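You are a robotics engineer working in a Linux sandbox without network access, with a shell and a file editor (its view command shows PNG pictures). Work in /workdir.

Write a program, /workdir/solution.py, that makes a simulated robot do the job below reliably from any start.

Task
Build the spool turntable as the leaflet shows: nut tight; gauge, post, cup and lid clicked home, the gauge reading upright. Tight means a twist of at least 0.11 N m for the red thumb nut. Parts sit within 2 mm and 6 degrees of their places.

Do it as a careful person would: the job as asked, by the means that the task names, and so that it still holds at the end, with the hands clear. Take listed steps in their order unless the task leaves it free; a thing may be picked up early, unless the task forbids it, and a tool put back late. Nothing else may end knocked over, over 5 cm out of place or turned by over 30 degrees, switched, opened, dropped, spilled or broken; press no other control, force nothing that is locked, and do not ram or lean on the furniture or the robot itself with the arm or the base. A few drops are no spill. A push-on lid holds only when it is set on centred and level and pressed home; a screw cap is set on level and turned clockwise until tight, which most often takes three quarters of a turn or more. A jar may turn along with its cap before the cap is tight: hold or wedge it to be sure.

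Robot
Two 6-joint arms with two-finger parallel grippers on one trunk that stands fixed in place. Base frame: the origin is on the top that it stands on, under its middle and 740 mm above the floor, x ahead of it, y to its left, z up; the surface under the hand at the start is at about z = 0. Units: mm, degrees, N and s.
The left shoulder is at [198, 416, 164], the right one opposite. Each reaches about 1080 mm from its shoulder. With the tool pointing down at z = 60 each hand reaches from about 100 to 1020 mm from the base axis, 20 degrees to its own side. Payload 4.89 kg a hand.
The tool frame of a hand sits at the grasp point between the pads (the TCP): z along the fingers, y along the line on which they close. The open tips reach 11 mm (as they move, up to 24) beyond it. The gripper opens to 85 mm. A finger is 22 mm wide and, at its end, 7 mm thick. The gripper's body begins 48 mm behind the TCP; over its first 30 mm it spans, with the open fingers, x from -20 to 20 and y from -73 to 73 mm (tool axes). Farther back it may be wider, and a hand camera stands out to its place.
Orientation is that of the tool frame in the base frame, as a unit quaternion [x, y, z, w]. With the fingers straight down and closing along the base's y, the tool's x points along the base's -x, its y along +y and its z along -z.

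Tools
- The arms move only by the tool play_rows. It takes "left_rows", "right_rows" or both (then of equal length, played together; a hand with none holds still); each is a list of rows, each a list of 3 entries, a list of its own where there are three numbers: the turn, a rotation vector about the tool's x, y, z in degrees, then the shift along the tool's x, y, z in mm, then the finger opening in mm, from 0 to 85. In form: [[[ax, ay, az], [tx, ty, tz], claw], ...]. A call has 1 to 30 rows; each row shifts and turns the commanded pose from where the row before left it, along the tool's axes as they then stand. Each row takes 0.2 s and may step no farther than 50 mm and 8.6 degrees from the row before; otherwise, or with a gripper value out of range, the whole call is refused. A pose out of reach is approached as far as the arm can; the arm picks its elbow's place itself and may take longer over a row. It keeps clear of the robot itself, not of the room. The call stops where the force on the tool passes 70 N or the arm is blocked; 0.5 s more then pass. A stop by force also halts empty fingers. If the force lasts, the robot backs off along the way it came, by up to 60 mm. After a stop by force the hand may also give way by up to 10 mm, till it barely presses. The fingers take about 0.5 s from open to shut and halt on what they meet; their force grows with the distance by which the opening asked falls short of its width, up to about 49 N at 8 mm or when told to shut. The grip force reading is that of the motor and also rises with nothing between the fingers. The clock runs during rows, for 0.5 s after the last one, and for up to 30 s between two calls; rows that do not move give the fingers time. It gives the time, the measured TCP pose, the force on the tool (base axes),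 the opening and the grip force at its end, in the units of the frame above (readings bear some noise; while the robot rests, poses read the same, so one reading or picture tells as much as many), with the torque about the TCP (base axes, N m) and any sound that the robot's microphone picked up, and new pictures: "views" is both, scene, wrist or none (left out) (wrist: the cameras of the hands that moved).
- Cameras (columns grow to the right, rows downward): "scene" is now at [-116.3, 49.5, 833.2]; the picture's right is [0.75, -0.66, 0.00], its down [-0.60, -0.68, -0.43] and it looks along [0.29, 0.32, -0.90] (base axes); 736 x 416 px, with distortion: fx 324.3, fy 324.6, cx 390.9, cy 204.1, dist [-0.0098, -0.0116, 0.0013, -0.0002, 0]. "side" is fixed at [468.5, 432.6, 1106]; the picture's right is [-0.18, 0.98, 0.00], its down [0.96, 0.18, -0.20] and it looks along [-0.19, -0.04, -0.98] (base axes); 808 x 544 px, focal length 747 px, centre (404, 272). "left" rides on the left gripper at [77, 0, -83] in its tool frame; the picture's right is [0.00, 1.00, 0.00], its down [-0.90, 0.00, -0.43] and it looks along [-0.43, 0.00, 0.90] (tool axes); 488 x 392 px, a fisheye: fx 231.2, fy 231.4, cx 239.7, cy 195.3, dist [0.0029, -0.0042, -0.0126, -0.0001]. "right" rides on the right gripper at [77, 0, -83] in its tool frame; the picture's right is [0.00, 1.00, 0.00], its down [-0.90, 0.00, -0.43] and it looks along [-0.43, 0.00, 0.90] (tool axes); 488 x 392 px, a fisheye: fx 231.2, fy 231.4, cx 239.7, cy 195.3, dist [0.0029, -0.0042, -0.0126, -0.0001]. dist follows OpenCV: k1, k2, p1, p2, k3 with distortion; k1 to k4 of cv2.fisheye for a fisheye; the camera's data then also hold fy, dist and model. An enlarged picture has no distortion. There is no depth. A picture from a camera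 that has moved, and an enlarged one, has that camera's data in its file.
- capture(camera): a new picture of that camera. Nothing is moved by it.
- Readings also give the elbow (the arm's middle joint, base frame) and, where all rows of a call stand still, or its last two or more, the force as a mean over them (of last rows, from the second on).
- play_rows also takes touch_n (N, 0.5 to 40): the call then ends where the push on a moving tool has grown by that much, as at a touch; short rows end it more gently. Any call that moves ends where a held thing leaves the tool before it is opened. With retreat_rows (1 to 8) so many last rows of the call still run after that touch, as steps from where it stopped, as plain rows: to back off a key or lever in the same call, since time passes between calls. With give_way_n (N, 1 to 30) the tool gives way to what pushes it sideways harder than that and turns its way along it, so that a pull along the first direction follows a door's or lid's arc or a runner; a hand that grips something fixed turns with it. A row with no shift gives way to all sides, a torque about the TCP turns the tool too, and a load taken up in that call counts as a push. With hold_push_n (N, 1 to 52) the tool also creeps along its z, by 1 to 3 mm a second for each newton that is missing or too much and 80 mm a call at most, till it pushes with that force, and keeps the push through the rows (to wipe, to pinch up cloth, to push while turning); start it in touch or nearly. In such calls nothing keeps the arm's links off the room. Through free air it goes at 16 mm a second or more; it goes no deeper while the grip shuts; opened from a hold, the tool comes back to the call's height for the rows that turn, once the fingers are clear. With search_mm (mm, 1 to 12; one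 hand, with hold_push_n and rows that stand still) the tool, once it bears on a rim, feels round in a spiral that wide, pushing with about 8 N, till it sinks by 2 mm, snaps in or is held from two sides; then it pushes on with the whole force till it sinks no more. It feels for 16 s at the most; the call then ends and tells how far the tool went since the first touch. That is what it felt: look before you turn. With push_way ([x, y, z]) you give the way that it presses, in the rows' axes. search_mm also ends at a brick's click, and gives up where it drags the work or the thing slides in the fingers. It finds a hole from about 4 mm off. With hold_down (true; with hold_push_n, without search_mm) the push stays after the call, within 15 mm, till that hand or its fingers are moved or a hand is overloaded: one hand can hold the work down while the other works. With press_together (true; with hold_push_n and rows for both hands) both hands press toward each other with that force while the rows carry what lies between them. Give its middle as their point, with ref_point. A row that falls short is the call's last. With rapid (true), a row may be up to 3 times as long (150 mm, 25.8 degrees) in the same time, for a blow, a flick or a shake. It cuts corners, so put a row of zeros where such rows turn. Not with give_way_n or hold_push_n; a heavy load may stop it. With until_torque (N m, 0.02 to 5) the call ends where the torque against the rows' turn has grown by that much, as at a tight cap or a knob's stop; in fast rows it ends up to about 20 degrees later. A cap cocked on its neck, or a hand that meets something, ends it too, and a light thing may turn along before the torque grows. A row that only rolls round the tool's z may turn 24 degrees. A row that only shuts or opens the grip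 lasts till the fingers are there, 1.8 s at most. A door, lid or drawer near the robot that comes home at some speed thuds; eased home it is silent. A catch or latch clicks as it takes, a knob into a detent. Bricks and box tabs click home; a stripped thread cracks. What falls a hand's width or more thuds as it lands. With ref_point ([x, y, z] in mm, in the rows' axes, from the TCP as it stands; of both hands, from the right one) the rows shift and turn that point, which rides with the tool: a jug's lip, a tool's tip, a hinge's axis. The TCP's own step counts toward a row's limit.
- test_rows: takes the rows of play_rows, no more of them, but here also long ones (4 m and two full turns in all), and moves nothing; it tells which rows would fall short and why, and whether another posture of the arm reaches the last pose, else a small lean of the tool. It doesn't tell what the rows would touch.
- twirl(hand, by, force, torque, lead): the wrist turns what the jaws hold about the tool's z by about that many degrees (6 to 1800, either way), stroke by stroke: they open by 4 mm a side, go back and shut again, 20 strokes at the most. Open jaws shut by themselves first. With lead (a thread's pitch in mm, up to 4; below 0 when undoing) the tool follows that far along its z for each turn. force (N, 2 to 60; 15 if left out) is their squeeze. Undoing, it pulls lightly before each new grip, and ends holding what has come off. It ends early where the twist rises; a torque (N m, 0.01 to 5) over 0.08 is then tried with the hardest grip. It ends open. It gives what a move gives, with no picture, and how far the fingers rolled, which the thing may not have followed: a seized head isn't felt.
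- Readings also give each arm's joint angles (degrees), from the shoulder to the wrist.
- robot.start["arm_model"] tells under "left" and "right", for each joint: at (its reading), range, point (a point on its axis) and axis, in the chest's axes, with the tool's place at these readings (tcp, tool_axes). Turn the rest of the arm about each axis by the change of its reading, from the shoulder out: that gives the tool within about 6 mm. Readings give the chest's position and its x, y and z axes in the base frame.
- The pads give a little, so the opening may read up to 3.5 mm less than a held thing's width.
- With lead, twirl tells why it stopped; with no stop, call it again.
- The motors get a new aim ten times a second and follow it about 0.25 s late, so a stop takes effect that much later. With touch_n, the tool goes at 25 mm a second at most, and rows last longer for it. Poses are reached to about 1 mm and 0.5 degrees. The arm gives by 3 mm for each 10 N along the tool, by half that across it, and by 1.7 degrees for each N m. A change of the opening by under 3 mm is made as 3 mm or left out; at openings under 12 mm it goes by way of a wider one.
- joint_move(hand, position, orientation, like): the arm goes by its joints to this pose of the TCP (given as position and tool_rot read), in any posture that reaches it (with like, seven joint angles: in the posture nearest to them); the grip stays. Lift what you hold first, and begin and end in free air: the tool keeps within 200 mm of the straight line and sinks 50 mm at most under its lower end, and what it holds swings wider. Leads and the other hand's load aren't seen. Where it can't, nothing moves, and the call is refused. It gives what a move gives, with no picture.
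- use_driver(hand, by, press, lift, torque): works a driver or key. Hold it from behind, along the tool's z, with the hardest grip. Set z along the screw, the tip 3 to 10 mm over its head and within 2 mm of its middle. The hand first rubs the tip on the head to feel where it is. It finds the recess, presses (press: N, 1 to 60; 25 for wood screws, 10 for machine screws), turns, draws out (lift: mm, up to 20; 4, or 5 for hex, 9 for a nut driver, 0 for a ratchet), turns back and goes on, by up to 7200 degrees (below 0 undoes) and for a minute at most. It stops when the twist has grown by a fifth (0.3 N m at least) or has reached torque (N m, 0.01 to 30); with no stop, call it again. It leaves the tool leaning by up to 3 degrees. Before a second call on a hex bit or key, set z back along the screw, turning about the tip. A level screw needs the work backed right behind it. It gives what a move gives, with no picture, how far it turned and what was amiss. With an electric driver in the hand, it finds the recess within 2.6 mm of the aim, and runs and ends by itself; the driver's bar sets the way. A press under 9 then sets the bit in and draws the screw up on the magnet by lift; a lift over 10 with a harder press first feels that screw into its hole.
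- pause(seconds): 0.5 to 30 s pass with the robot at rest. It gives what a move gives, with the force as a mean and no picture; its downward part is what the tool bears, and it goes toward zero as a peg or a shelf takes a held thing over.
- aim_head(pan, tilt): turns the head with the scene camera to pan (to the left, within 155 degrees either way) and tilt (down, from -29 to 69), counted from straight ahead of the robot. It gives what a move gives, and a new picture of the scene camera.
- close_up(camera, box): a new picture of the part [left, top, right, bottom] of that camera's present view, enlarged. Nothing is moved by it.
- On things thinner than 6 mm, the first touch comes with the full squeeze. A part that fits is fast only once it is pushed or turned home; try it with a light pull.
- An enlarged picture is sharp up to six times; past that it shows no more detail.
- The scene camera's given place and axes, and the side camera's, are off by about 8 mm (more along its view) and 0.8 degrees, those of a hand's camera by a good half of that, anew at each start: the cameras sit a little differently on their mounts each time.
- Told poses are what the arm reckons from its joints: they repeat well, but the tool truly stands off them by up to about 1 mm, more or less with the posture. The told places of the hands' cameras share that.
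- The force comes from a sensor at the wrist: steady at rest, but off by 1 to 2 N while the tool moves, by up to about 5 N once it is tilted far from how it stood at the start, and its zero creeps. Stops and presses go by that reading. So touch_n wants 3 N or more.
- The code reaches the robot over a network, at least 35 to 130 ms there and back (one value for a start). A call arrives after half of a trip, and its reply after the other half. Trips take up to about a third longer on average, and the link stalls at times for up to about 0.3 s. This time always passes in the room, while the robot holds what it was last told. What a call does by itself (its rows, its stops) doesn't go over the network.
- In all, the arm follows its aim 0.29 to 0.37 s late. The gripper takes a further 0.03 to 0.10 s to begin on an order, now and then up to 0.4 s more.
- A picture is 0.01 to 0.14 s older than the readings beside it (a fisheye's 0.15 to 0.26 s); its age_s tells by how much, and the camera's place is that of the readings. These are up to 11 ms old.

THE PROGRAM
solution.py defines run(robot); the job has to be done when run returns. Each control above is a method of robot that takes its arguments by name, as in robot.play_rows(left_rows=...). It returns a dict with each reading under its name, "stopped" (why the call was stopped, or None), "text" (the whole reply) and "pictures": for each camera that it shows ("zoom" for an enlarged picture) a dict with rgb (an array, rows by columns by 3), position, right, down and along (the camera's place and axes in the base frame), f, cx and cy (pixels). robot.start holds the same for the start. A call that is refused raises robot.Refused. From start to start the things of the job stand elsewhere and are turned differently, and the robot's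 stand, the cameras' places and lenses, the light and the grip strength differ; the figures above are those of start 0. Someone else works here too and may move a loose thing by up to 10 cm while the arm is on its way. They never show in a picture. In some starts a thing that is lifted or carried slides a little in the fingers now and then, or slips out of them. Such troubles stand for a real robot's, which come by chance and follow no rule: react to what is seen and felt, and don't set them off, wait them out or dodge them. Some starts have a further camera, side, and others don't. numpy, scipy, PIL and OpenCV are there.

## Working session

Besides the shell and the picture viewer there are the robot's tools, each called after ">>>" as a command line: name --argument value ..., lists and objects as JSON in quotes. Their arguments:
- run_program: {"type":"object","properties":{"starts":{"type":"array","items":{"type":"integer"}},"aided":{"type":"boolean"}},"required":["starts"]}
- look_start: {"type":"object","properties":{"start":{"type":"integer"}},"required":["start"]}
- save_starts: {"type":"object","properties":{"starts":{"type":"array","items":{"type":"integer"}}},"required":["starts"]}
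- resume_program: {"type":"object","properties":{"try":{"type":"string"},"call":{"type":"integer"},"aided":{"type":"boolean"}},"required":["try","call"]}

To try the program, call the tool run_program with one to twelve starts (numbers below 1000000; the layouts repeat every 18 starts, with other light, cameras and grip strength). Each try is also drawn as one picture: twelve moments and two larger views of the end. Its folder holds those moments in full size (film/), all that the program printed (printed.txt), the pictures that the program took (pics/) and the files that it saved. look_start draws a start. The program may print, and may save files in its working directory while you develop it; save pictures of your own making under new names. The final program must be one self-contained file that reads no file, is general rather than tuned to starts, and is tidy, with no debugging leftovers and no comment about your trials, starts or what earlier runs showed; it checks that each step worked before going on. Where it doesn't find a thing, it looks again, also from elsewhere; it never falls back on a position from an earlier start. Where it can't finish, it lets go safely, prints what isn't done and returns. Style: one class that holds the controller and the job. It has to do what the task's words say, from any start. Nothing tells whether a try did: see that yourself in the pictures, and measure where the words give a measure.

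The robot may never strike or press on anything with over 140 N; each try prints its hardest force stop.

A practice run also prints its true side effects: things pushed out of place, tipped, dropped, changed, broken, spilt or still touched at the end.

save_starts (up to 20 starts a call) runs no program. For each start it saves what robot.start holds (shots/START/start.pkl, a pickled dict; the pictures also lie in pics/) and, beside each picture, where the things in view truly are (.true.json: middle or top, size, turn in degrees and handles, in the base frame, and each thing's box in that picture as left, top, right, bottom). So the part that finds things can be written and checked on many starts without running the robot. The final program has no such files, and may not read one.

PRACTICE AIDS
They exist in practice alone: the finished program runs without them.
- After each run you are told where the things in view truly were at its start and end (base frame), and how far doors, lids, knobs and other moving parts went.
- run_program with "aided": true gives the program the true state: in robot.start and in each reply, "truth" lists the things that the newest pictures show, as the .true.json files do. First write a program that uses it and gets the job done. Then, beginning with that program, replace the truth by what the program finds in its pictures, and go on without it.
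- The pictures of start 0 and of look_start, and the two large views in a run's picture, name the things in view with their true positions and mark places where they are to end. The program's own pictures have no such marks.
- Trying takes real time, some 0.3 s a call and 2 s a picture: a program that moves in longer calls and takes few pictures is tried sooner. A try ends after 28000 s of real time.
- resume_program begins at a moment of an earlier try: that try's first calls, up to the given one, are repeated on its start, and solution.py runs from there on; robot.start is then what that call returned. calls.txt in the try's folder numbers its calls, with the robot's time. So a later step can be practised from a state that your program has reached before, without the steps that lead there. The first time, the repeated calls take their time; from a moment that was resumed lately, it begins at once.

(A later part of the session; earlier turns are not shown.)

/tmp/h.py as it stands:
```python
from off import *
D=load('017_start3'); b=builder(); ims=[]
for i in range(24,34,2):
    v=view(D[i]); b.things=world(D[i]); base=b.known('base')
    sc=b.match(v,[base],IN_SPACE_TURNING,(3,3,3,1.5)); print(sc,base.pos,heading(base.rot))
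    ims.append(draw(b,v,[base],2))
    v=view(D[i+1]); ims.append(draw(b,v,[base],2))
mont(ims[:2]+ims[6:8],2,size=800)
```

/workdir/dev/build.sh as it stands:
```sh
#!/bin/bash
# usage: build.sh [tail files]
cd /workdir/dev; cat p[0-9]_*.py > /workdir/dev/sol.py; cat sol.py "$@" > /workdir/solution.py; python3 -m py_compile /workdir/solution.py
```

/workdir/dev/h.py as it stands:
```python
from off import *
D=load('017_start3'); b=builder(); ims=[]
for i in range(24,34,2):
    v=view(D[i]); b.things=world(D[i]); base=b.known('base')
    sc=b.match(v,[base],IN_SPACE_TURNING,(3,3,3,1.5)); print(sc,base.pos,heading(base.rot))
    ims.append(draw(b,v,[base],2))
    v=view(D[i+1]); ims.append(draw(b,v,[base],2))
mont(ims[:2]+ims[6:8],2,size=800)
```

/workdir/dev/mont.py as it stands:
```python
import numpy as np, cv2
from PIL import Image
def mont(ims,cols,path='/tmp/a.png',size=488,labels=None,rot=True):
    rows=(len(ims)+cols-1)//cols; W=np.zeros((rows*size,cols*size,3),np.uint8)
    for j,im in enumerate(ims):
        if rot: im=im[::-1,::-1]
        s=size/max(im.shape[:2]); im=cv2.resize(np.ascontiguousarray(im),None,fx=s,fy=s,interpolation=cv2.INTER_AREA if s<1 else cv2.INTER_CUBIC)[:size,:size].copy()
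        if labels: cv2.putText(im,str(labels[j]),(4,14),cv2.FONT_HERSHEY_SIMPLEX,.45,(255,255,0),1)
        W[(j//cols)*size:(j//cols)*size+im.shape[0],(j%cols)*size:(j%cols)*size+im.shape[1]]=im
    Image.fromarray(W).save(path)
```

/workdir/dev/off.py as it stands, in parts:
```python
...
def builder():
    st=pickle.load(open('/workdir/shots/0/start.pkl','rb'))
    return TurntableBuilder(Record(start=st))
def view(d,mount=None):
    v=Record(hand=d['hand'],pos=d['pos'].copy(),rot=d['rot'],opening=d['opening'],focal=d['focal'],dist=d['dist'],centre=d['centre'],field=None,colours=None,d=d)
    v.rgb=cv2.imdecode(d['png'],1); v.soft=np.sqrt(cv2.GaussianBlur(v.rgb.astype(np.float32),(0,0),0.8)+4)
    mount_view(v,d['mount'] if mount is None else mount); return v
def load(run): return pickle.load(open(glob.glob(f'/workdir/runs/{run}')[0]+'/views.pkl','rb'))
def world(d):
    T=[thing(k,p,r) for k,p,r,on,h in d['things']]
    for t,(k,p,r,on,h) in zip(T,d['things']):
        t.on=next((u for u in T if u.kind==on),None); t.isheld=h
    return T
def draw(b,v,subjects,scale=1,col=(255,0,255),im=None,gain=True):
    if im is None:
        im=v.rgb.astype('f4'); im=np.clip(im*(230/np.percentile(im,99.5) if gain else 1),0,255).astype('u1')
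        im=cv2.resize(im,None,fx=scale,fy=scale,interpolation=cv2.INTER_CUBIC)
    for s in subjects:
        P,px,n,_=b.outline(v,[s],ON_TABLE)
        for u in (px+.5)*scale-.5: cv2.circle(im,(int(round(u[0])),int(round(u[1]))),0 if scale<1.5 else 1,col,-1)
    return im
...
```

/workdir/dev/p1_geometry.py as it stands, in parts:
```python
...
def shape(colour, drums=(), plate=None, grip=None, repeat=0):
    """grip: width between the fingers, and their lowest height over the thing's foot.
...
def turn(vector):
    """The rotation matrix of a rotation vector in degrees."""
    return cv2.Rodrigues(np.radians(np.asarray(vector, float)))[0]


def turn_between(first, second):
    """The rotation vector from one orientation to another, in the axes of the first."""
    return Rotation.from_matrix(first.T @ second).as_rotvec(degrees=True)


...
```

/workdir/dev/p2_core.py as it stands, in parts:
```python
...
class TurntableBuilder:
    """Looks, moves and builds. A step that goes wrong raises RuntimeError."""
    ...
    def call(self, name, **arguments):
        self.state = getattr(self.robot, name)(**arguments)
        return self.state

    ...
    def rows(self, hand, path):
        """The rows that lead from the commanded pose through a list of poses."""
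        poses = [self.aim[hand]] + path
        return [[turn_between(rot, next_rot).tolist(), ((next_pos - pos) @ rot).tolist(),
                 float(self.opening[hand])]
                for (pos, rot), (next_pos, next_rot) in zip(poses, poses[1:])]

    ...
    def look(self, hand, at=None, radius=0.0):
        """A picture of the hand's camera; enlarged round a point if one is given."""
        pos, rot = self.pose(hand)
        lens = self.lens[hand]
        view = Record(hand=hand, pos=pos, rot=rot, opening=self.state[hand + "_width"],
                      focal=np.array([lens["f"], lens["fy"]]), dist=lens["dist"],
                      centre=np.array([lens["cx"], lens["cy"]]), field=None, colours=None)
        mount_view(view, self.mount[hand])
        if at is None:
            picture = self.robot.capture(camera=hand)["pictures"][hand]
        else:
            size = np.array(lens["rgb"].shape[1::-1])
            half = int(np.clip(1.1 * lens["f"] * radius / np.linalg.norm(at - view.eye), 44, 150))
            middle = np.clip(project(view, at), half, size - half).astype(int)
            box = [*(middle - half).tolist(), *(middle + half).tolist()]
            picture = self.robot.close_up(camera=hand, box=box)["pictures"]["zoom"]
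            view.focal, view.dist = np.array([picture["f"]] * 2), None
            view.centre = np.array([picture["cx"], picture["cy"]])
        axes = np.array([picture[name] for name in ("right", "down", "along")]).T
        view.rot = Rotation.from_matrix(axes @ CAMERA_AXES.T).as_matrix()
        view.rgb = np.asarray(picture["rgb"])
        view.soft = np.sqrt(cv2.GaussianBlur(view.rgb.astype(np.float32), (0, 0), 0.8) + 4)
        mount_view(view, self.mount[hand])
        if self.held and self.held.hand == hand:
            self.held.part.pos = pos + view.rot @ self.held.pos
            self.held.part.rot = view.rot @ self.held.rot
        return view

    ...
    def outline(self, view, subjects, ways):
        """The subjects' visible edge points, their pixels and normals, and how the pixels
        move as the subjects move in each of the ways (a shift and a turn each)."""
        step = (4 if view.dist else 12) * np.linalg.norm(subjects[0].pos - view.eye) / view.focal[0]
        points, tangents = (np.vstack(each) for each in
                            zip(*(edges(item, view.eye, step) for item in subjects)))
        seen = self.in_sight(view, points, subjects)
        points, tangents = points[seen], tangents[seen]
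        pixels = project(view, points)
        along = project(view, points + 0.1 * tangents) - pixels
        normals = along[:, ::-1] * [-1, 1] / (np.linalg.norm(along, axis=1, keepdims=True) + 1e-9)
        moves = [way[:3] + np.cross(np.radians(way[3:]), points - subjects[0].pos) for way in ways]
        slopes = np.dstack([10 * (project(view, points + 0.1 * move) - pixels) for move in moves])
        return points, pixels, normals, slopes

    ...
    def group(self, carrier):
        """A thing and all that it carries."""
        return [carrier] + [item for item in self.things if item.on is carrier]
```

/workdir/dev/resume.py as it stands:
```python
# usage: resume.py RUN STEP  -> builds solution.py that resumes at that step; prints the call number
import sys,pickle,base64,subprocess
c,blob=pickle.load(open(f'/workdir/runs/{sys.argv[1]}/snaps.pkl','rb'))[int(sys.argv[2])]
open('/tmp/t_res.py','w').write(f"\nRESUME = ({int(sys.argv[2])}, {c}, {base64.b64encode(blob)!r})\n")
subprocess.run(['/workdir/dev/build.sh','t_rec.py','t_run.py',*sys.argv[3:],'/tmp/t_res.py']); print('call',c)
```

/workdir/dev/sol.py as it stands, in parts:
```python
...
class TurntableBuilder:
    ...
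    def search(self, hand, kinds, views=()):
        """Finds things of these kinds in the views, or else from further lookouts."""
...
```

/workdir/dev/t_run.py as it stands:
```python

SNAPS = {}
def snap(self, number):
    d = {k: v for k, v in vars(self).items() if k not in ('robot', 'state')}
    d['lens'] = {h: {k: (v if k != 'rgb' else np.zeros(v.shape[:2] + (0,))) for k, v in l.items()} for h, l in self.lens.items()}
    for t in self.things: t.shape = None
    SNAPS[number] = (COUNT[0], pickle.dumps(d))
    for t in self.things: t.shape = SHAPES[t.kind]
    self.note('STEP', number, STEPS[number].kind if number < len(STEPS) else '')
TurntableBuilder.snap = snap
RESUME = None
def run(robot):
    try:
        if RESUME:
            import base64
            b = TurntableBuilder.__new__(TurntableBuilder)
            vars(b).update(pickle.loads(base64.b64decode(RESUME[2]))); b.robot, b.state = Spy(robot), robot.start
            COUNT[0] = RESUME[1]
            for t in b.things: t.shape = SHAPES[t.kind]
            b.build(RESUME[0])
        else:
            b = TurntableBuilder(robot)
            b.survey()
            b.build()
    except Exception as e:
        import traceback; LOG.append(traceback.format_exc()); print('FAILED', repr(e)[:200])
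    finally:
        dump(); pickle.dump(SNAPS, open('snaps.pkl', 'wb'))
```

```bash
cd /workdir/dev && sed -i 's/step = (4 if view.dist else 12)/step = (12 if view.dist is None else 4)/' p2_core.py && ./build.sh t_rec.py t_run.py; python3 h.py; cat > lg.py <<'E'
# usage: lg.py RUN [from_step [to_step]] [-a]  : notes (and all calls with -a)
import sys,re,glob
a=[x for x in sys.argv[1:] if not x.startswith('-')]; allc='-a' in sys.argv
lo=int(a[1]) if len(a)>1 else -1; hi=int(a[2]) if len(a)>2 else (lo if len(a)>1 else 99); cur=-1
for l in open(glob.glob(f'/workdir/runs/{a[0]}*')[0]+'/log.txt'):
    m=re.search(r'STEP (\d+)',l)
    if m: cur=int(m.group(1))
    if not lo<=cur<=hi: continue
    if l.startswith('   NOTE'):
        if ' spot ' in l and '-s' not in sys.argv and cur<0: continue
        print(re.sub(r' +',' ',l[8:].rstrip()))
    elif not l.startswith('#'): print(l.rstrip()[:200])
    elif allc and ' test ' not in l and ('capture' not in l and 'close_up' not in l):
        l=re.sub(r' q\[.*?\]','',l) if '-q' not in sys.argv else l
        print(re.sub(r"[{}']|_rows|play| rows|stop=None",'',l.rstrip())[:420])
E
```

```text
0.5220744609832764 [297.73 421.67  -0.95] -91.31334465454485
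0.44857072830200195 [298.34 421.71  -0.55] -91.3145333231018
0.502998411655426 [297.39 422.48  -1.08] -91.36814760737973
0.5435899496078491 [297.98 421.8   -0.89] -91.4172235082814
0.5418747663497925 [298.49 422.35  -0.72] -91.3975380012719
```

>>> run_program --starts '[3]'

```text
start 3: the program ran to its end; ended at 123 s after 75 calls; force stops 0; side effects: turn pod is still touched; picture: runs/018_start3/film.png
truly, at the start (base frame, mm): turntable base middle [298.0, 423.0, 31.0], turned -91.0 degrees; race disc middle [241.0, 625.0, 7.0], turned -103.0 degrees; ball cage middle [169.0, 762.0, 7.0], turned -101.0 degrees; spool platter middle [189.0, 225.0, 10.0], turned -107.0 degrees; sample spool middle [523.0, 111.0, 22.0], turned -56.0 degrees; steel ball middle [387.0, 694.0, 13.0], turned -84.0 degrees; steel ball middle [393.0, 648.0, 13.0], turned -84.0 degrees; steel ball middle [398.0, 602.0, 13.0], turned -84.0 degrees; steel ball middle [433.0, 699.0, 13.0], turned -84.0 degrees; steel ball middle [438.0, 653.0, 13.0], turned -84.0 degrees; steel ball middle [443.0, 607.0, 13.0], turned -84.0 degrees; felt plug middle [476.0, 223.0, 9.0], turned -75.0 degrees; desiccant pod middle [276.0, 811.0, 20.0], turned -96.0 degrees; desiccant pod middle [581.0, 754.0, 20.0], turned -64.0 degrees; red thumb nut middle [163.0, 118.0, 7.0], turned -58.0 degrees; wiper post middle [360.0, 247.0, 24.0], turned -122.0 degrees
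truly, at the end (base frame, mm): turntable base middle [298.0, 423.0, 31.0], turned -91.0 degrees; race disc middle [241.0, 625.0, 7.0], turned -103.0 degrees; ball cage middle [169.0, 762.0, 7.0], turned -101.0 degrees; spool platter middle [189.0, 225.0, 10.0], turned -107.0 degrees; sample spool middle [523.0, 111.0, 22.0], turned -56.0 degrees; steel ball middle [387.0, 694.0, 13.0], turned -84.0 degrees; steel ball middle [393.0, 648.0, 13.0], turned -84.0 degrees; steel ball middle [398.0, 602.0, 13.0], turned -84.0 degrees; steel ball middle [433.0, 699.0, 13.0], turned -84.0 degrees; steel ball middle [438.0, 653.0, 13.0], turned -84.0 degrees; steel ball middle [443.0, 607.0, 13.0], turned -84.0 degrees; felt plug middle [476.0, 223.0, 9.0], turned -75.0 degrees; desiccant pod middle [240.0, 733.0, 13.0], turned -27.0 degrees; desiccant pod middle [581.0, 754.0, 20.0], turned -64.0 degrees; red thumb nut middle [163.0, 118.0, 7.0], turned -58.0 degrees; wiper post middle [360.0, 247.0, 24.0], turned -122.0 degrees
FAILED RuntimeError('the fingers did not close on the pod')
```

```bash
cd /workdir/dev && python3 lg.py 018_start3 -1; python3 lg.py 018_start3 0 -a
```

```text
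#14 23s calibrate 0.85 [230.3 35.15 11.23] -81.35
#17 26s calibrate 0.88 [230.82 36.16 3.24] -81.47
#20 31s calibrate 0.87 [233.73 37.12 -0.7 ] -81.46
#23 34s calibrate 0.85 [235.9 40.24 -1. ] -81.35
#26 39s calibrate 0.82 [236.15 39.99 -0.19] -81.05
#29 42s calibrate 0.83 [236.18 39.88 -0.1 ] -81.13
#29 42s mount [ -5.69 -3.88 11.52 -0.19 0.03 -0.27 10.38 -0.76 -0.21 -81.16 0.01] [0.03 0.02 0.04 0.08 0.05 0.04]
#47 76s calibrate 0.92 [171.78 760.32 -0.34] 19.25
#50 79s calibrate 0.94 [169.51 761.03 0.04] 19.24
#53 84s calibrate 0.9 [170.07 762.8 -0.03] 19.1
#56 87s calibrate 0.86 [169.33 761.49 0.86] 19.1
#59 91s calibrate 0.84 [168.75 761.62 1.27] 19.56
#62 94s calibrate 0.9 [169.54 761.77 1.24] 19.16
#62 94s mount [-0.68 1.69 -0.66 -0.01 0.18 0.18 -0.95 4.54 0.25 19.09 -0.08] [0.12 0.12 0.15 0.12 0.08 0.2 ]
#62 94s STEP 0 pod
#62 94s plan pod (75, -10) 5.69
#65 106s sight pod 0.0 [-6.44 7.32 0. ] -0.0
#68 111s spot pod 0.44 [238.57 725.44 0. ]
#68 111s plan pod (75, -10) 5.73
#71 116s sight pod 0.4 [3.56 6.46 0. ] -0.0
#75 123s grip pod 0.0 0.0 [-1.1 -1.9 14.4]
Traceback (most recent call last):
  File "solution.py", line 1185, in run
    b.build()
    ~~~~~~~^^
  File "solution.py", line 1119, in build
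    self.pick(step, self.loose(step.kind))
    ~~~~~~~~~^^^^^^^^^^^^^^^^^^^^^^^^^^^^^
  File "solution.py", line 1038, in pick
    raise RuntimeError(f"the fingers did not close on the {part.kind}")
RuntimeError: the fingers did not close on the pod
#62 94s STEP 0 pod
#62 94s plan pod (75, -10) 5.69
#64 106.4  left: 21, claw 38.0 -> [276.7, 812.1, 80.7] F[-0.9, 0.3, 0.5] T[-0.03, -0.13, 0.03] w38.1 g0.0  left joints allow a turn about the tools z of: [170.0, -170.0]
#65 106s sight pod 0.0 [-6.44 7.32 0. ] -0.0
#67 111.0  left: 18, claw 85.0 -> [249.8, 850.0, 286.1] F[0.3, -0.4, 0.1] T[0.06, 0.03, 0.0] w85.1 g0.1  left joints allow a turn about the tools z of: [180.0, -160.0]
#68 111s spot pod 0.44 [238.57 725.44 0. ]
#68 111s plan pod (75, -10) 5.73
#70 115.7  left: 15, claw 38.0 -> [239.8, 728.2, 80.5] F[-0.6, 0.1, 0.3] T[-0.03, -0.08, 0.04] w37.7 g0.1  left joints allow a turn about the tools z of: [170.0, -180.0]
#71 116s sight pod 0.4 [3.56 6.46 0. ] -0.0
#72 117.4  left: 4, claw 38.0 -> [243.7, 734.1, 72.1] F[-1.2, 0.0, 0.5] T[0.03, -0.17, 0.04] w37.7 g0.0  left joints allow a turn about the tools z of: [170.0, -180.0]
#73 119.9  left: 9, claw 38.0, touch_n: 6 -> [243.2, 734.7, 45.4] F[-1.0, 0.1, 0.6] T[0.0, -0.12, 0.04] w37.7 g0.0  left joints allow a turn about the tools z of: [170.0, -180.0]
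#74 121.6  left: 3, claw 0.0 -> [243.5, 735.3, 50.3] F[-1.3, -1.7, 14.2] T[-0.01, -0.01, -0.01] w0.0 g38.6  left joints allow a turn about the tools z of: [170.0, -180.0]
#75 122.9  left: 3, claw 0.0 -> [243.5, 735.3, 50.3] F[-1.1, -1.9, 14.4] T[0.01, 0.02, 0.01] w0.0 g38.8  left joints allow a turn about the tools z of: [170.0, -180.0]
#75 123s grip pod 0.0 0.0 [-1.1 -1.9 14.4]
Traceback (most recent call last):
  File "solution.py", line 1185, in run
    b.build()
    ~~~~~~~^^
  File "solution.py", line 1119, in build
    self.pick(step, self.loose(step.kind))
    ~~~~~~~~~^^^^^^^^^^^^^^^^^^^^^^^^^^^^^
  File "solution.py", line 1038, in pick
    raise RuntimeError(f"the fingers did not close on the {part.kind}")
RuntimeError: the fingers did not close on the pod
```

View /workdir/runs/018_start3/film.png

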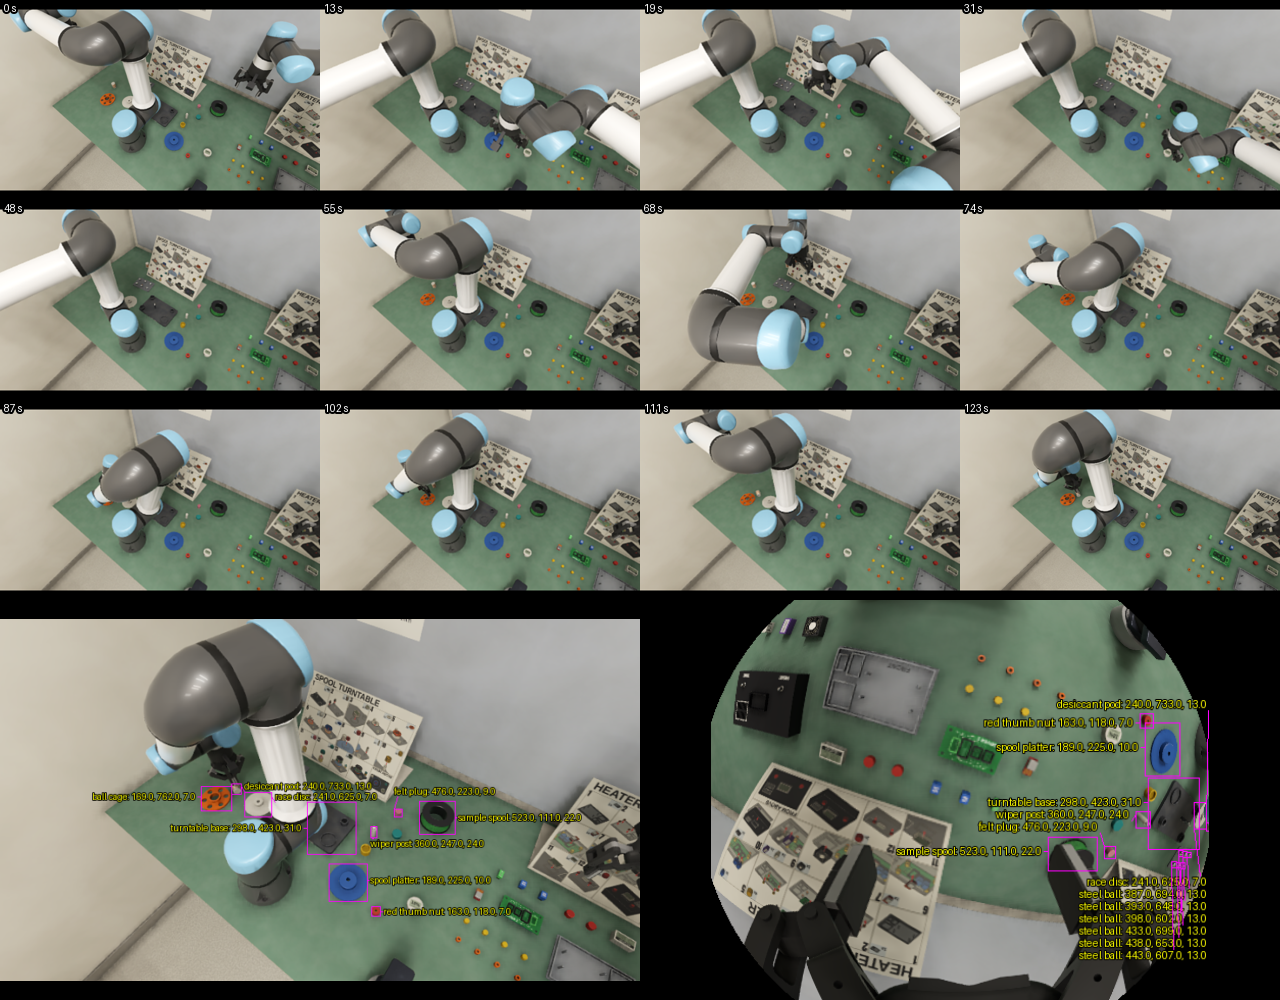

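```bash
cd /workdir/dev && cat > vw.py <<'E'
# usage: vw.py RUN i,j,k [cols] [size] [-r]: montage of recorded views with the model as it stood *after* (next view's world)
from off import *
D=load(sys.argv[1]+'*'); idx=eval('['+sys.argv[2]+']'); b=builder(); ims=[]
a=[x for x in sys.argv[3:] if not x.startswith('-')]
for i in idx:
    v=view(D[i]); b.things=world(D[min(i+1,len(D)-1) if '-n' in sys.argv else i])
    ims.append(draw(b,v,[] if '-r' in sys.argv else [t for t in b.things if t.kind!='leaflet'],1))
print(len(D),[(i,D[i]['t']) for i in idx])
mont(ims,int(a[0]) if a else 3,size=int(a[1]) if len(a)>1 else 400,labels=idx,rot=False)
E
python3 vw.py 018_start3 9,13,17,18,19,20 3 440 -r
```

```text
21 [(9, 57.9), (13, 79.3), (17, 94.5), (18, 106.4), (19, 111.0), (20, 115.7)]
```

View /tmp/a.png

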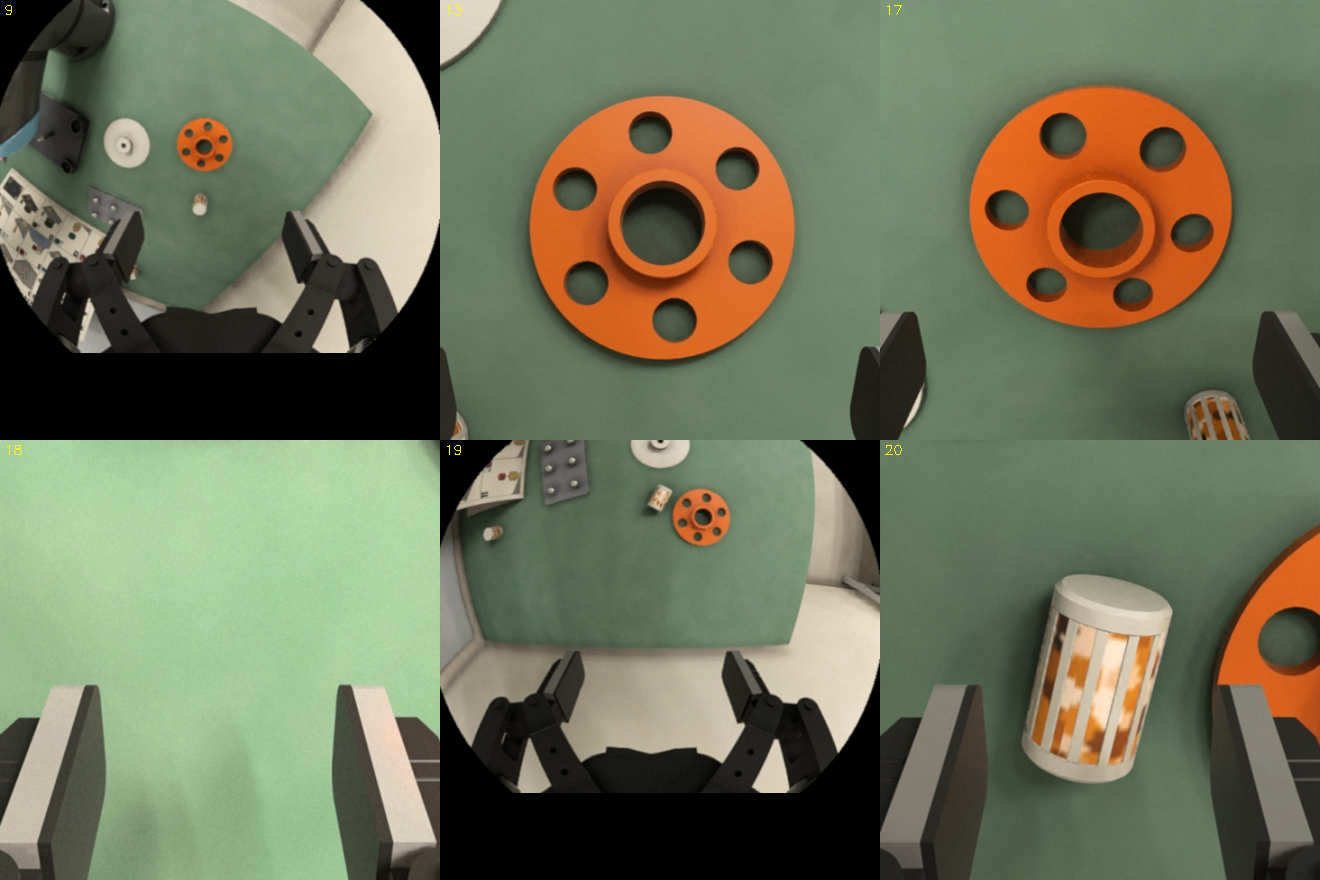

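```bash
cd /workdir/dev && ls ../runs/018_start3/film; python3 -c "
from off import *
import glob
from PIL import Image
F=sorted(glob.glob('/workdir/runs/018_start3/film/*.png'))
ims=[np.array(Image.open(f).convert('RGB')) for f in F[8:11]]; print(ims[0].shape)
h,w=ims[0].shape[:2]
mont([im[int(h*.25):int(h*.7),int(w*.2):int(w*.5)] for im in ims],3,size=420,rot=False)"
```

```text
00_0s.png
01_13s.png
02_19s.png
03_31s.png
04_48s.png
05_55s.png
06_68s.png
07_74s.png
08_87s.png
09_102s.png
10_111s.png
11_123s.png
(400, 640, 3)
```

View /tmp/a.png

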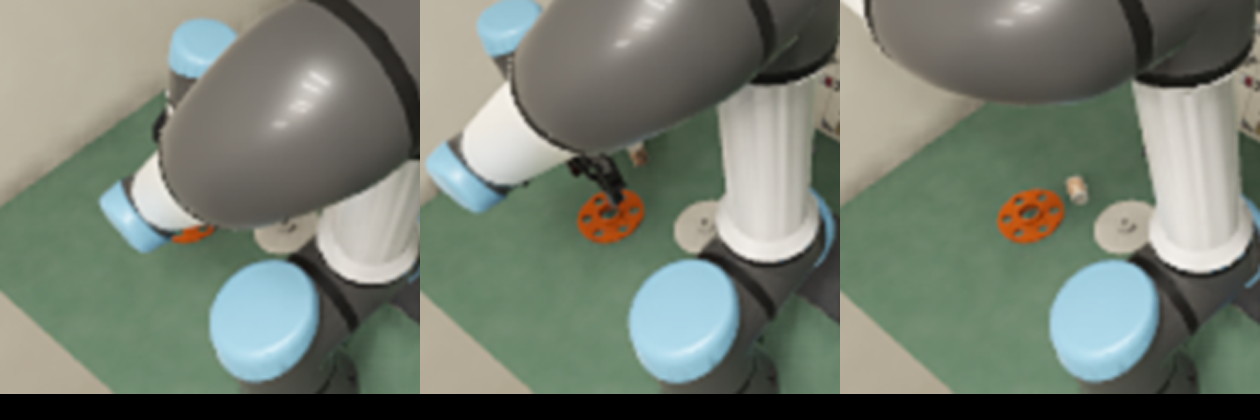

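```bash
cd /workdir/dev && cat > /tmp/t_x.py <<'E'

def play(self, hand, path, pace=40.0, rest=0, **options):
    poses, steps = [self.aim[hand]] + list(path), []
    for (pos, rot), (next_pos, next_rot) in zip(poses, poses[1:]):
        spin = turn_between(rot, next_rot)
        count = int(max(np.linalg.norm(next_pos - pos) / pace, np.linalg.norm(spin) / 8)) + 1
        steps += [(pos + (next_pos - pos) * k / count, rot @ turn(spin * k / count)) for k in range(1, count + 1)]
    for first in range(0, len(steps), 2):
        part = steps[first:first + 2]
        r = self.call("play_rows", **{hand + "_rows": self.rows(hand, part)}, views='both')
        self.aim[hand] = part[-1]
        print(r['time_s'], r['left_position'], r['left_width'], r['left_ft_force'], [(t['centre'], t['tilt']) for t in r['truth'] if 'pod' in t['name'] and t['centre'][0] < 400][:1])
    for k in range(3):
        r = self.call("play_rows", **{hand + "_rows": self.rows(hand, part[-1:])}, views='both')
        print(r['time_s'], [(t['centre'], t['tilt']) for t in r['truth'] if 'pod' in t['name'] and t['centre'][0] < 400][:1])
    raise RuntimeError('end')
TurntableBuilder.play = play
E
python3 resume.py 018_start3 0 /tmp/t_x.py
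```

```text
call 62
```

>>> resume_program --try "018_start3" --call 62 --aided true

```text
start 3: the program ran to its end; ended at 109 s after 13 calls; force stops 0; side effects: none; picture: runs/019_start3/film.png
truly, at the start (base frame, mm): turntable base middle [298.0, 423.0, 31.0], turned -91.0 degrees; race disc middle [241.0, 625.0, 7.0], turned -103.0 degrees; ball cage middle [169.0, 762.0, 7.0], turned -101.0 degrees; spool platter middle [189.0, 225.0, 10.0], turned -107.0 degrees; sample spool middle [523.0, 111.0, 22.0], turned -56.0 degrees; steel ball middle [387.0, 694.0, 13.0], turned -84.0 degrees; steel ball middle [393.0, 648.0, 13.0], turned -84.0 degrees; steel ball middle [398.0, 602.0, 13.0], turned -84.0 degrees; steel ball middle [433.0, 699.0, 13.0], turned -84.0 degrees; steel ball middle [438.0, 653.0, 13.0], turned -84.0 degrees; steel ball middle [443.0, 607.0, 13.0], turned -84.0 degrees; felt plug middle [476.0, 223.0, 9.0], turned -75.0 degrees; desiccant pod middle [276.0, 811.0, 20.0], turned -96.0 degrees; desiccant pod middle [581.0, 754.0, 20.0], turned -64.0 degrees; red thumb nut middle [163.0, 118.0, 7.0], turned -58.0 degrees; wiper post middle [360.0, 247.0, 24.0], turned -122.0 degrees
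truly, at the end (base frame, mm): turntable base middle [298.0, 423.0, 31.0], turned -91.0 degrees; race disc middle [241.0, 625.0, 7.0], turned -103.0 degrees; ball cage middle [169.0, 762.0, 7.0], turned -101.0 degrees; spool platter middle [189.0, 225.0, 10.0], turned -107.0 degrees; sample spool middle [523.0, 111.0, 22.0], turned -56.0 degrees; steel ball middle [387.0, 694.0, 13.0], turned -84.0 degrees; steel ball middle [393.0, 648.0, 13.0], turned -84.0 degrees; steel ball middle [398.0, 602.0, 13.0], turned -84.0 degrees; steel ball middle [433.0, 699.0, 13.0], turned -84.0 degrees; steel ball middle [438.0, 653.0, 13.0], turned -84.0 degrees; steel ball middle [443.0, 607.0, 13.0], turned -84.0 degrees; felt plug middle [476.0, 223.0, 9.0], turned -75.0 degrees; desiccant pod middle [242.0, 732.0, 13.0], turned -28.0 degrees; desiccant pod middle [581.0, 754.0, 20.0], turned -64.0 degrees; red thumb nut middle [163.0, 118.0, 7.0], turned -58.0 degrees; wiper post middle [360.0, 247.0, 24.0], turned -122.0 degrees
97.0 [177.6, 761.1, 95.7] 38.5 [-0.4, 0.2, 0.4] [([276.0, 811.0, 20.0], 0)]
98.1 [190.8, 767.5, 95.7] 38.5 [0.0, -0.2, 0.3] [([276.0, 811.0, 20.0], 0)]
99.2 [204.2, 774.7, 95.9] 38.5 [-0.6, 0.1, 0.7] [([276.0, 811.0, 20.0], 0)]
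100.4 [217.5, 781.8, 95.8] 38.5 [-0.7, 0.2, 0.0] [([276.0, 811.0, 20.0], 0)]
101.5 [230.3, 788.4, 95.4] 38.5 [-0.7, 0.1, 0.4] [([276.0, 811.0, 20.0], 0)]
102.6 [243.5, 794.5, 95.6] 38.5 [-0.8, 0.2, 0.8] [([276.0, 811.0, 20.0], 0)]
103.8 [256.6, 802.5, 96.0] 38.5 [-0.7, 0.4, 0.0] [([276.0, 811.0, 20.0], 0)]
104.9 [269.9, 808.8, 96.1] 38.5 [-1.0, -0.4, 0.7] [([276.0, 811.0, 20.0], 0)]
106.0 [277.0, 812.4, 80.8] 38.5 [-0.6, -0.2, 0.6] [([249.0, 747.0, 21.0], 55)]
107.0 [([242.0, 732.0, 13.0], 90)]
107.9 [([242.0, 732.0, 13.0], 90)]
108.8 [([242.0, 732.0, 13.0], 90)]
FAILED RuntimeError('end')
```

```bash
cd /workdir/dev && ./build.sh t_rec.py t_run.py
```

```text
(no output)
```

>>> run_program --starts '[4,7,9,11]'

```text
start 4: the program ran to its end; ended at 120 s after 74 calls; force stops 0; side effects: none; picture: runs/020_start4/film.png
truly, at the start (base frame, mm): turntable base middle [210.0, 419.0, 31.0], turned -92.0 degrees; race disc middle [72.0, 627.0, 7.0], turned -119.0 degrees; ball cage middle [123.0, 778.0, 7.0], turned -77.0 degrees; spool platter middle [188.0, 217.0, 10.0], turned -89.0 degrees; sample spool middle [403.0, 112.0, 22.0], turned -128.0 degrees; steel ball middle [301.0, 713.0, 13.0], turned -90.0 degrees; steel ball middle [300.0, 667.0, 13.0], turned -90.0 degrees; steel ball middle [300.0, 621.0, 13.0], turned -90.0 degrees; steel ball middle [347.0, 713.0, 13.0], turned -90.0 degrees; steel ball middle [346.0, 667.0, 13.0], turned -90.0 degrees; steel ball middle [346.0, 621.0, 13.0], turned -90.0 degrees; felt plug middle [294.0, 166.0, 9.0], turned -103.0 degrees; desiccant pod middle [240.0, 707.0, 20.0], turned -63.0 degrees; desiccant pod middle [411.0, 717.0, 20.0], turned -78.0 degrees; red thumb nut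 middle [9.0, 235.0, 7.0], turned -92.0 degrees; wiper post middle [296.0, 268.0, 24.0], turned -69.0 degrees
truly, at the end (base frame, mm): turntable base middle [210.0, 419.0, 31.0], turned -92.0 degrees; race disc middle [72.0, 627.0, 7.0], turned -119.0 degrees; ball cage middle [123.0, 778.0, 7.0], turned -77.0 degrees; spool platter middle [188.0, 217.0, 10.0], turned -89.0 degrees; sample spool middle [403.0, 112.0, 22.0], turned -128.0 degrees; steel ball middle [301.0, 713.0, 13.0], turned -90.0 degrees; steel ball middle [300.0, 667.0, 13.0], turned -90.0 degrees; steel ball middle [300.0, 621.0, 13.0], turned -90.0 degrees; steel ball middle [347.0, 713.0, 13.0], turned -90.0 degrees; steel ball middle [346.0, 667.0, 13.0], turned -90.0 degrees; steel ball middle [346.0, 621.0, 13.0], turned -90.0 degrees; felt plug middle [294.0, 166.0, 9.0], turned -103.0 degrees; desiccant pod middle [240.0, 708.0, 20.0], turned -63.0 degrees; desiccant pod middle [214.0, 685.0, 13.0], turned 89.0 degrees; red thumb nut middle [9.0, 235.0, 7.0], turned -92.0 degrees; wiper post middle [296.0, 268.0, 24.0], turned -69.0 degrees
FAILED RuntimeError('the left hand was stopped: stopped in row 18 (left hand): the held thing left the tool; the commanded pose is now the measured one')

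start 7: the program ran to its end; ended at 101 s after 71 calls; force stops 0; side effects: none; picture: runs/020_start7/film.png
truly, at the start (base frame, mm): turntable base middle [283.0, 423.0, 31.0], turned -92.0 degrees; race disc middle [81.0, 553.0, 7.0], turned -96.0 degrees; ball cage middle [131.0, 770.0, 7.0], turned -64.0 degrees; spool platter middle [98.0, 248.0, 10.0], turned -115.0 degrees; sample spool middle [433.0, 120.0, 22.0], turned -123.0 degrees; steel ball middle [312.0, 699.0, 13.0], turned -85.0 degrees; steel ball middle [316.0, 653.0, 13.0], turned -85.0 degrees; steel ball middle [320.0, 607.0, 13.0], turned -85.0 degrees; steel ball middle [358.0, 703.0, 13.0], turned -85.0 degrees; steel ball middle [362.0, 657.0, 13.0], turned -85.0 degrees; steel ball middle [366.0, 611.0, 13.0], turned -85.0 degrees; felt plug middle [391.0, 313.0, 9.0], turned -92.0 degrees; desiccant pod middle [243.0, 779.0, 20.0], turned -76.0 degrees; desiccant pod middle [426.0, 739.0, 20.0], turned -74.0 degrees; red thumb nut middle [108.0, 125.0, 7.0], turned -59.0 degrees; wiper post middle [257.0, 223.0, 24.0], turned -86.0 degrees
truly, at the end (base frame, mm): turntable base middle [283.0, 423.0, 31.0], turned -92.0 degrees; race disc middle [81.0, 553.0, 7.0], turned -96.0 degrees; ball cage middle [131.0, 770.0, 7.0], turned -64.0 degrees; spool platter middle [98.0, 248.0, 10.0], turned -115.0 degrees; sample spool middle [433.0, 120.0, 22.0], turned -123.0 degrees; steel ball middle [312.0, 699.0, 13.0], turned -85.0 degrees; steel ball middle [316.0, 653.0, 13.0], turned -85.0 degrees; steel ball middle [320.0, 607.0, 13.0], turned -85.0 degrees; steel ball middle [358.0, 703.0, 13.0], turned -85.0 degrees; steel ball middle [362.0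, 657.0, 13.0], turned -85.0 degrees; steel ball middle [366.0, 611.0, 13.0], turned -85.0 degrees; felt plug middle [391.0, 313.0, 9.0], turned -92.0 degrees; desiccant pod middle [243.0, 779.0, 20.0], turned -76.0 degrees; desiccant pod middle [426.0, 739.0, 20.0], turned -74.0 degrees; red thumb nut middle [108.0, 125.0, 7.0], turned -59.0 degrees; wiper post middle [257.0, 223.0, 24.0], turned -86.0 degrees
FAILED RuntimeError('the right camera could not be calibrated')

start 9: the program ran to its end; ended at 92 s after 62 calls; force stops 0; side effects: none; picture: runs/020_start9/film.png
truly, at the start (base frame, mm): turntable base middle [272.0, 415.0, 31.0], turned -94.0 degrees; race disc middle [114.0, 621.0, 7.0], turned -96.0 degrees; ball cage middle [105.0, 785.0, 7.0], turned -56.0 degrees; spool platter middle [66.0, 285.0, 10.0], turned -83.0 degrees; sample spool middle [424.0, 142.0, 22.0], turned -90.0 degrees; steel ball middle [302.0, 696.0, 13.0], turned -100.0 degrees; steel ball middle [294.0, 650.0, 13.0], turned -100.0 degrees; steel ball middle [286.0, 605.0, 13.0], turned -100.0 degrees; steel ball middle [347.0, 688.0, 13.0], turned -100.0 degrees; steel ball middle [339.0, 643.0, 13.0], turned -100.0 degrees; steel ball middle [332.0, 597.0, 13.0], turned -100.0 degrees; felt plug middle [250.0, 166.0, 9.0], turned -58.0 degrees; desiccant pod middle [302.0, 801.0, 20.0], turned -53.0 degrees; desiccant pod middle [233.0, 825.0, 20.0], turned -101.0 degrees; red thumb nut middle [140.0, 164.0, 7.0], turned -87.0 degrees; wiper post middle [275.0, 240.0, 24.0], turned -68.0 degrees
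truly, at the end (base frame, mm): turntable base middle [272.0, 415.0, 31.0], turned -94.0 degrees; race disc middle [114.0, 621.0, 7.0], turned -96.0 degrees; ball cage middle [105.0, 785.0, 7.0], turned -56.0 degrees; spool platter middle [66.0, 285.0, 10.0], turned -83.0 degrees; sample spool middle [424.0, 142.0, 22.0], turned -90.0 degrees; steel ball middle [302.0, 696.0, 13.0], turned -100.0 degrees; steel ball middle [294.0, 650.0, 13.0], turned -100.0 degrees; steel ball middle [286.0, 605.0, 13.0], turned -100.0 degrees; steel ball middle [347.0, 688.0, 13.0], turned -100.0 degrees; steel ball middle [339.0, 643.0, 13.0], turned -100.0 degrees; steel ball middle [332.0, 597.0, 13.0], turned -100.0 degrees; felt plug middle [250.0, 166.0, 9.0], turned -58.0 degrees; desiccant pod middle [302.0, 801.0, 20.0], turned -53.0 degrees; desiccant pod middle [233.0, 825.0, 20.0], turned -101.0 degrees; red thumb nut middle [140.0, 164.0, 7.0], turned -87.0 degrees; wiper post middle [275.0, 240.0, 24.0], turned -68.0 degrees
FAILED RuntimeError('the right camera could not be calibrated')

start 11: the program ran to its end; ended at 529 s after 351 calls; force stops 0; side effects: none; picture: runs/020_start11/film.png
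truly, at the start (base frame, mm): turntable base middle [251.0, 424.0, 31.0], turned -96.0 degrees; race disc middle [88.0, 546.0, 7.0], turned -103.0 degrees; ball cage middle [170.0, 781.0, 7.0], turned -44.0 degrees; spool platter middle [90.0, 280.0, 10.0], turned -85.0 degrees; sample spool middle [376.0, 106.0, 22.0], turned -82.0 degrees; steel ball middle [284.0, 699.0, 13.0], turned -89.0 degrees; steel ball middle [285.0, 653.0, 13.0], turned -89.0 degrees; steel ball middle [285.0, 607.0, 13.0], turned -89.0 degrees; steel ball middle [330.0, 699.0, 13.0], turned -89.0 degrees; steel ball middle [331.0, 653.0, 13.0], turned -89.0 degrees; steel ball middle [331.0, 607.0, 13.0], turned -89.0 degrees; felt plug middle [274.0, 207.0, 9.0], turned -117.0 degrees; desiccant pod middle [197.0, 664.0, 20.0], turned -101.0 degrees; desiccant pod middle [279.0, 785.0, 20.0], turned -105.0 degrees; red thumb nut middle [159.0, 106.0, 7.0], turned -89.0 degrees; wiper post middle [296.0, 272.0, 24.0], turned -107.0 degrees
truly, at the end (base frame, mm): turntable base middle [251.0, 424.0, 31.0], turned -96.0 degrees; race disc middle [253.0, 449.0, 19.0], turned -105.0 degrees; ball cage middle [253.0, 450.0, 22.0], turned -156.0 degrees; spool platter middle [253.0, 449.0, 40.0], turned -91.0 degrees; sample spool middle [376.0, 106.0, 22.0], turned -82.0 degrees; steel ball middle [250.0, 413.0, 23.0], turned 156.0 degrees; steel ball middle [287.0, 464.0, 23.0], turned -118.0 degrees; steel ball middle [225.0, 470.0, 23.0], turned -162.0 degrees; steel ball middle [284.0, 428.0, 23.0], turned -14.0 degrees; steel ball middle [257.0, 485.0, 23.0], turned -86.0 degrees; steel ball middle [219.0, 435.0, 23.0], turned -144.0 degrees; felt plug middle [274.0, 207.0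, 9.0], turned -117.0 degrees; desiccant pod middle [309.0, 509.0, 32.0], turned -134.0 degrees; desiccant pod middle [213.0, 514.0, 35.0], turned -158.0 degrees; red thumb nut middle [159.0, 106.0, 7.0], turned -89.0 degrees; wiper post middle [296.0, 272.0, 24.0], turned -107.0 degrees
FAILED RuntimeError('no way to grip the nut')
```

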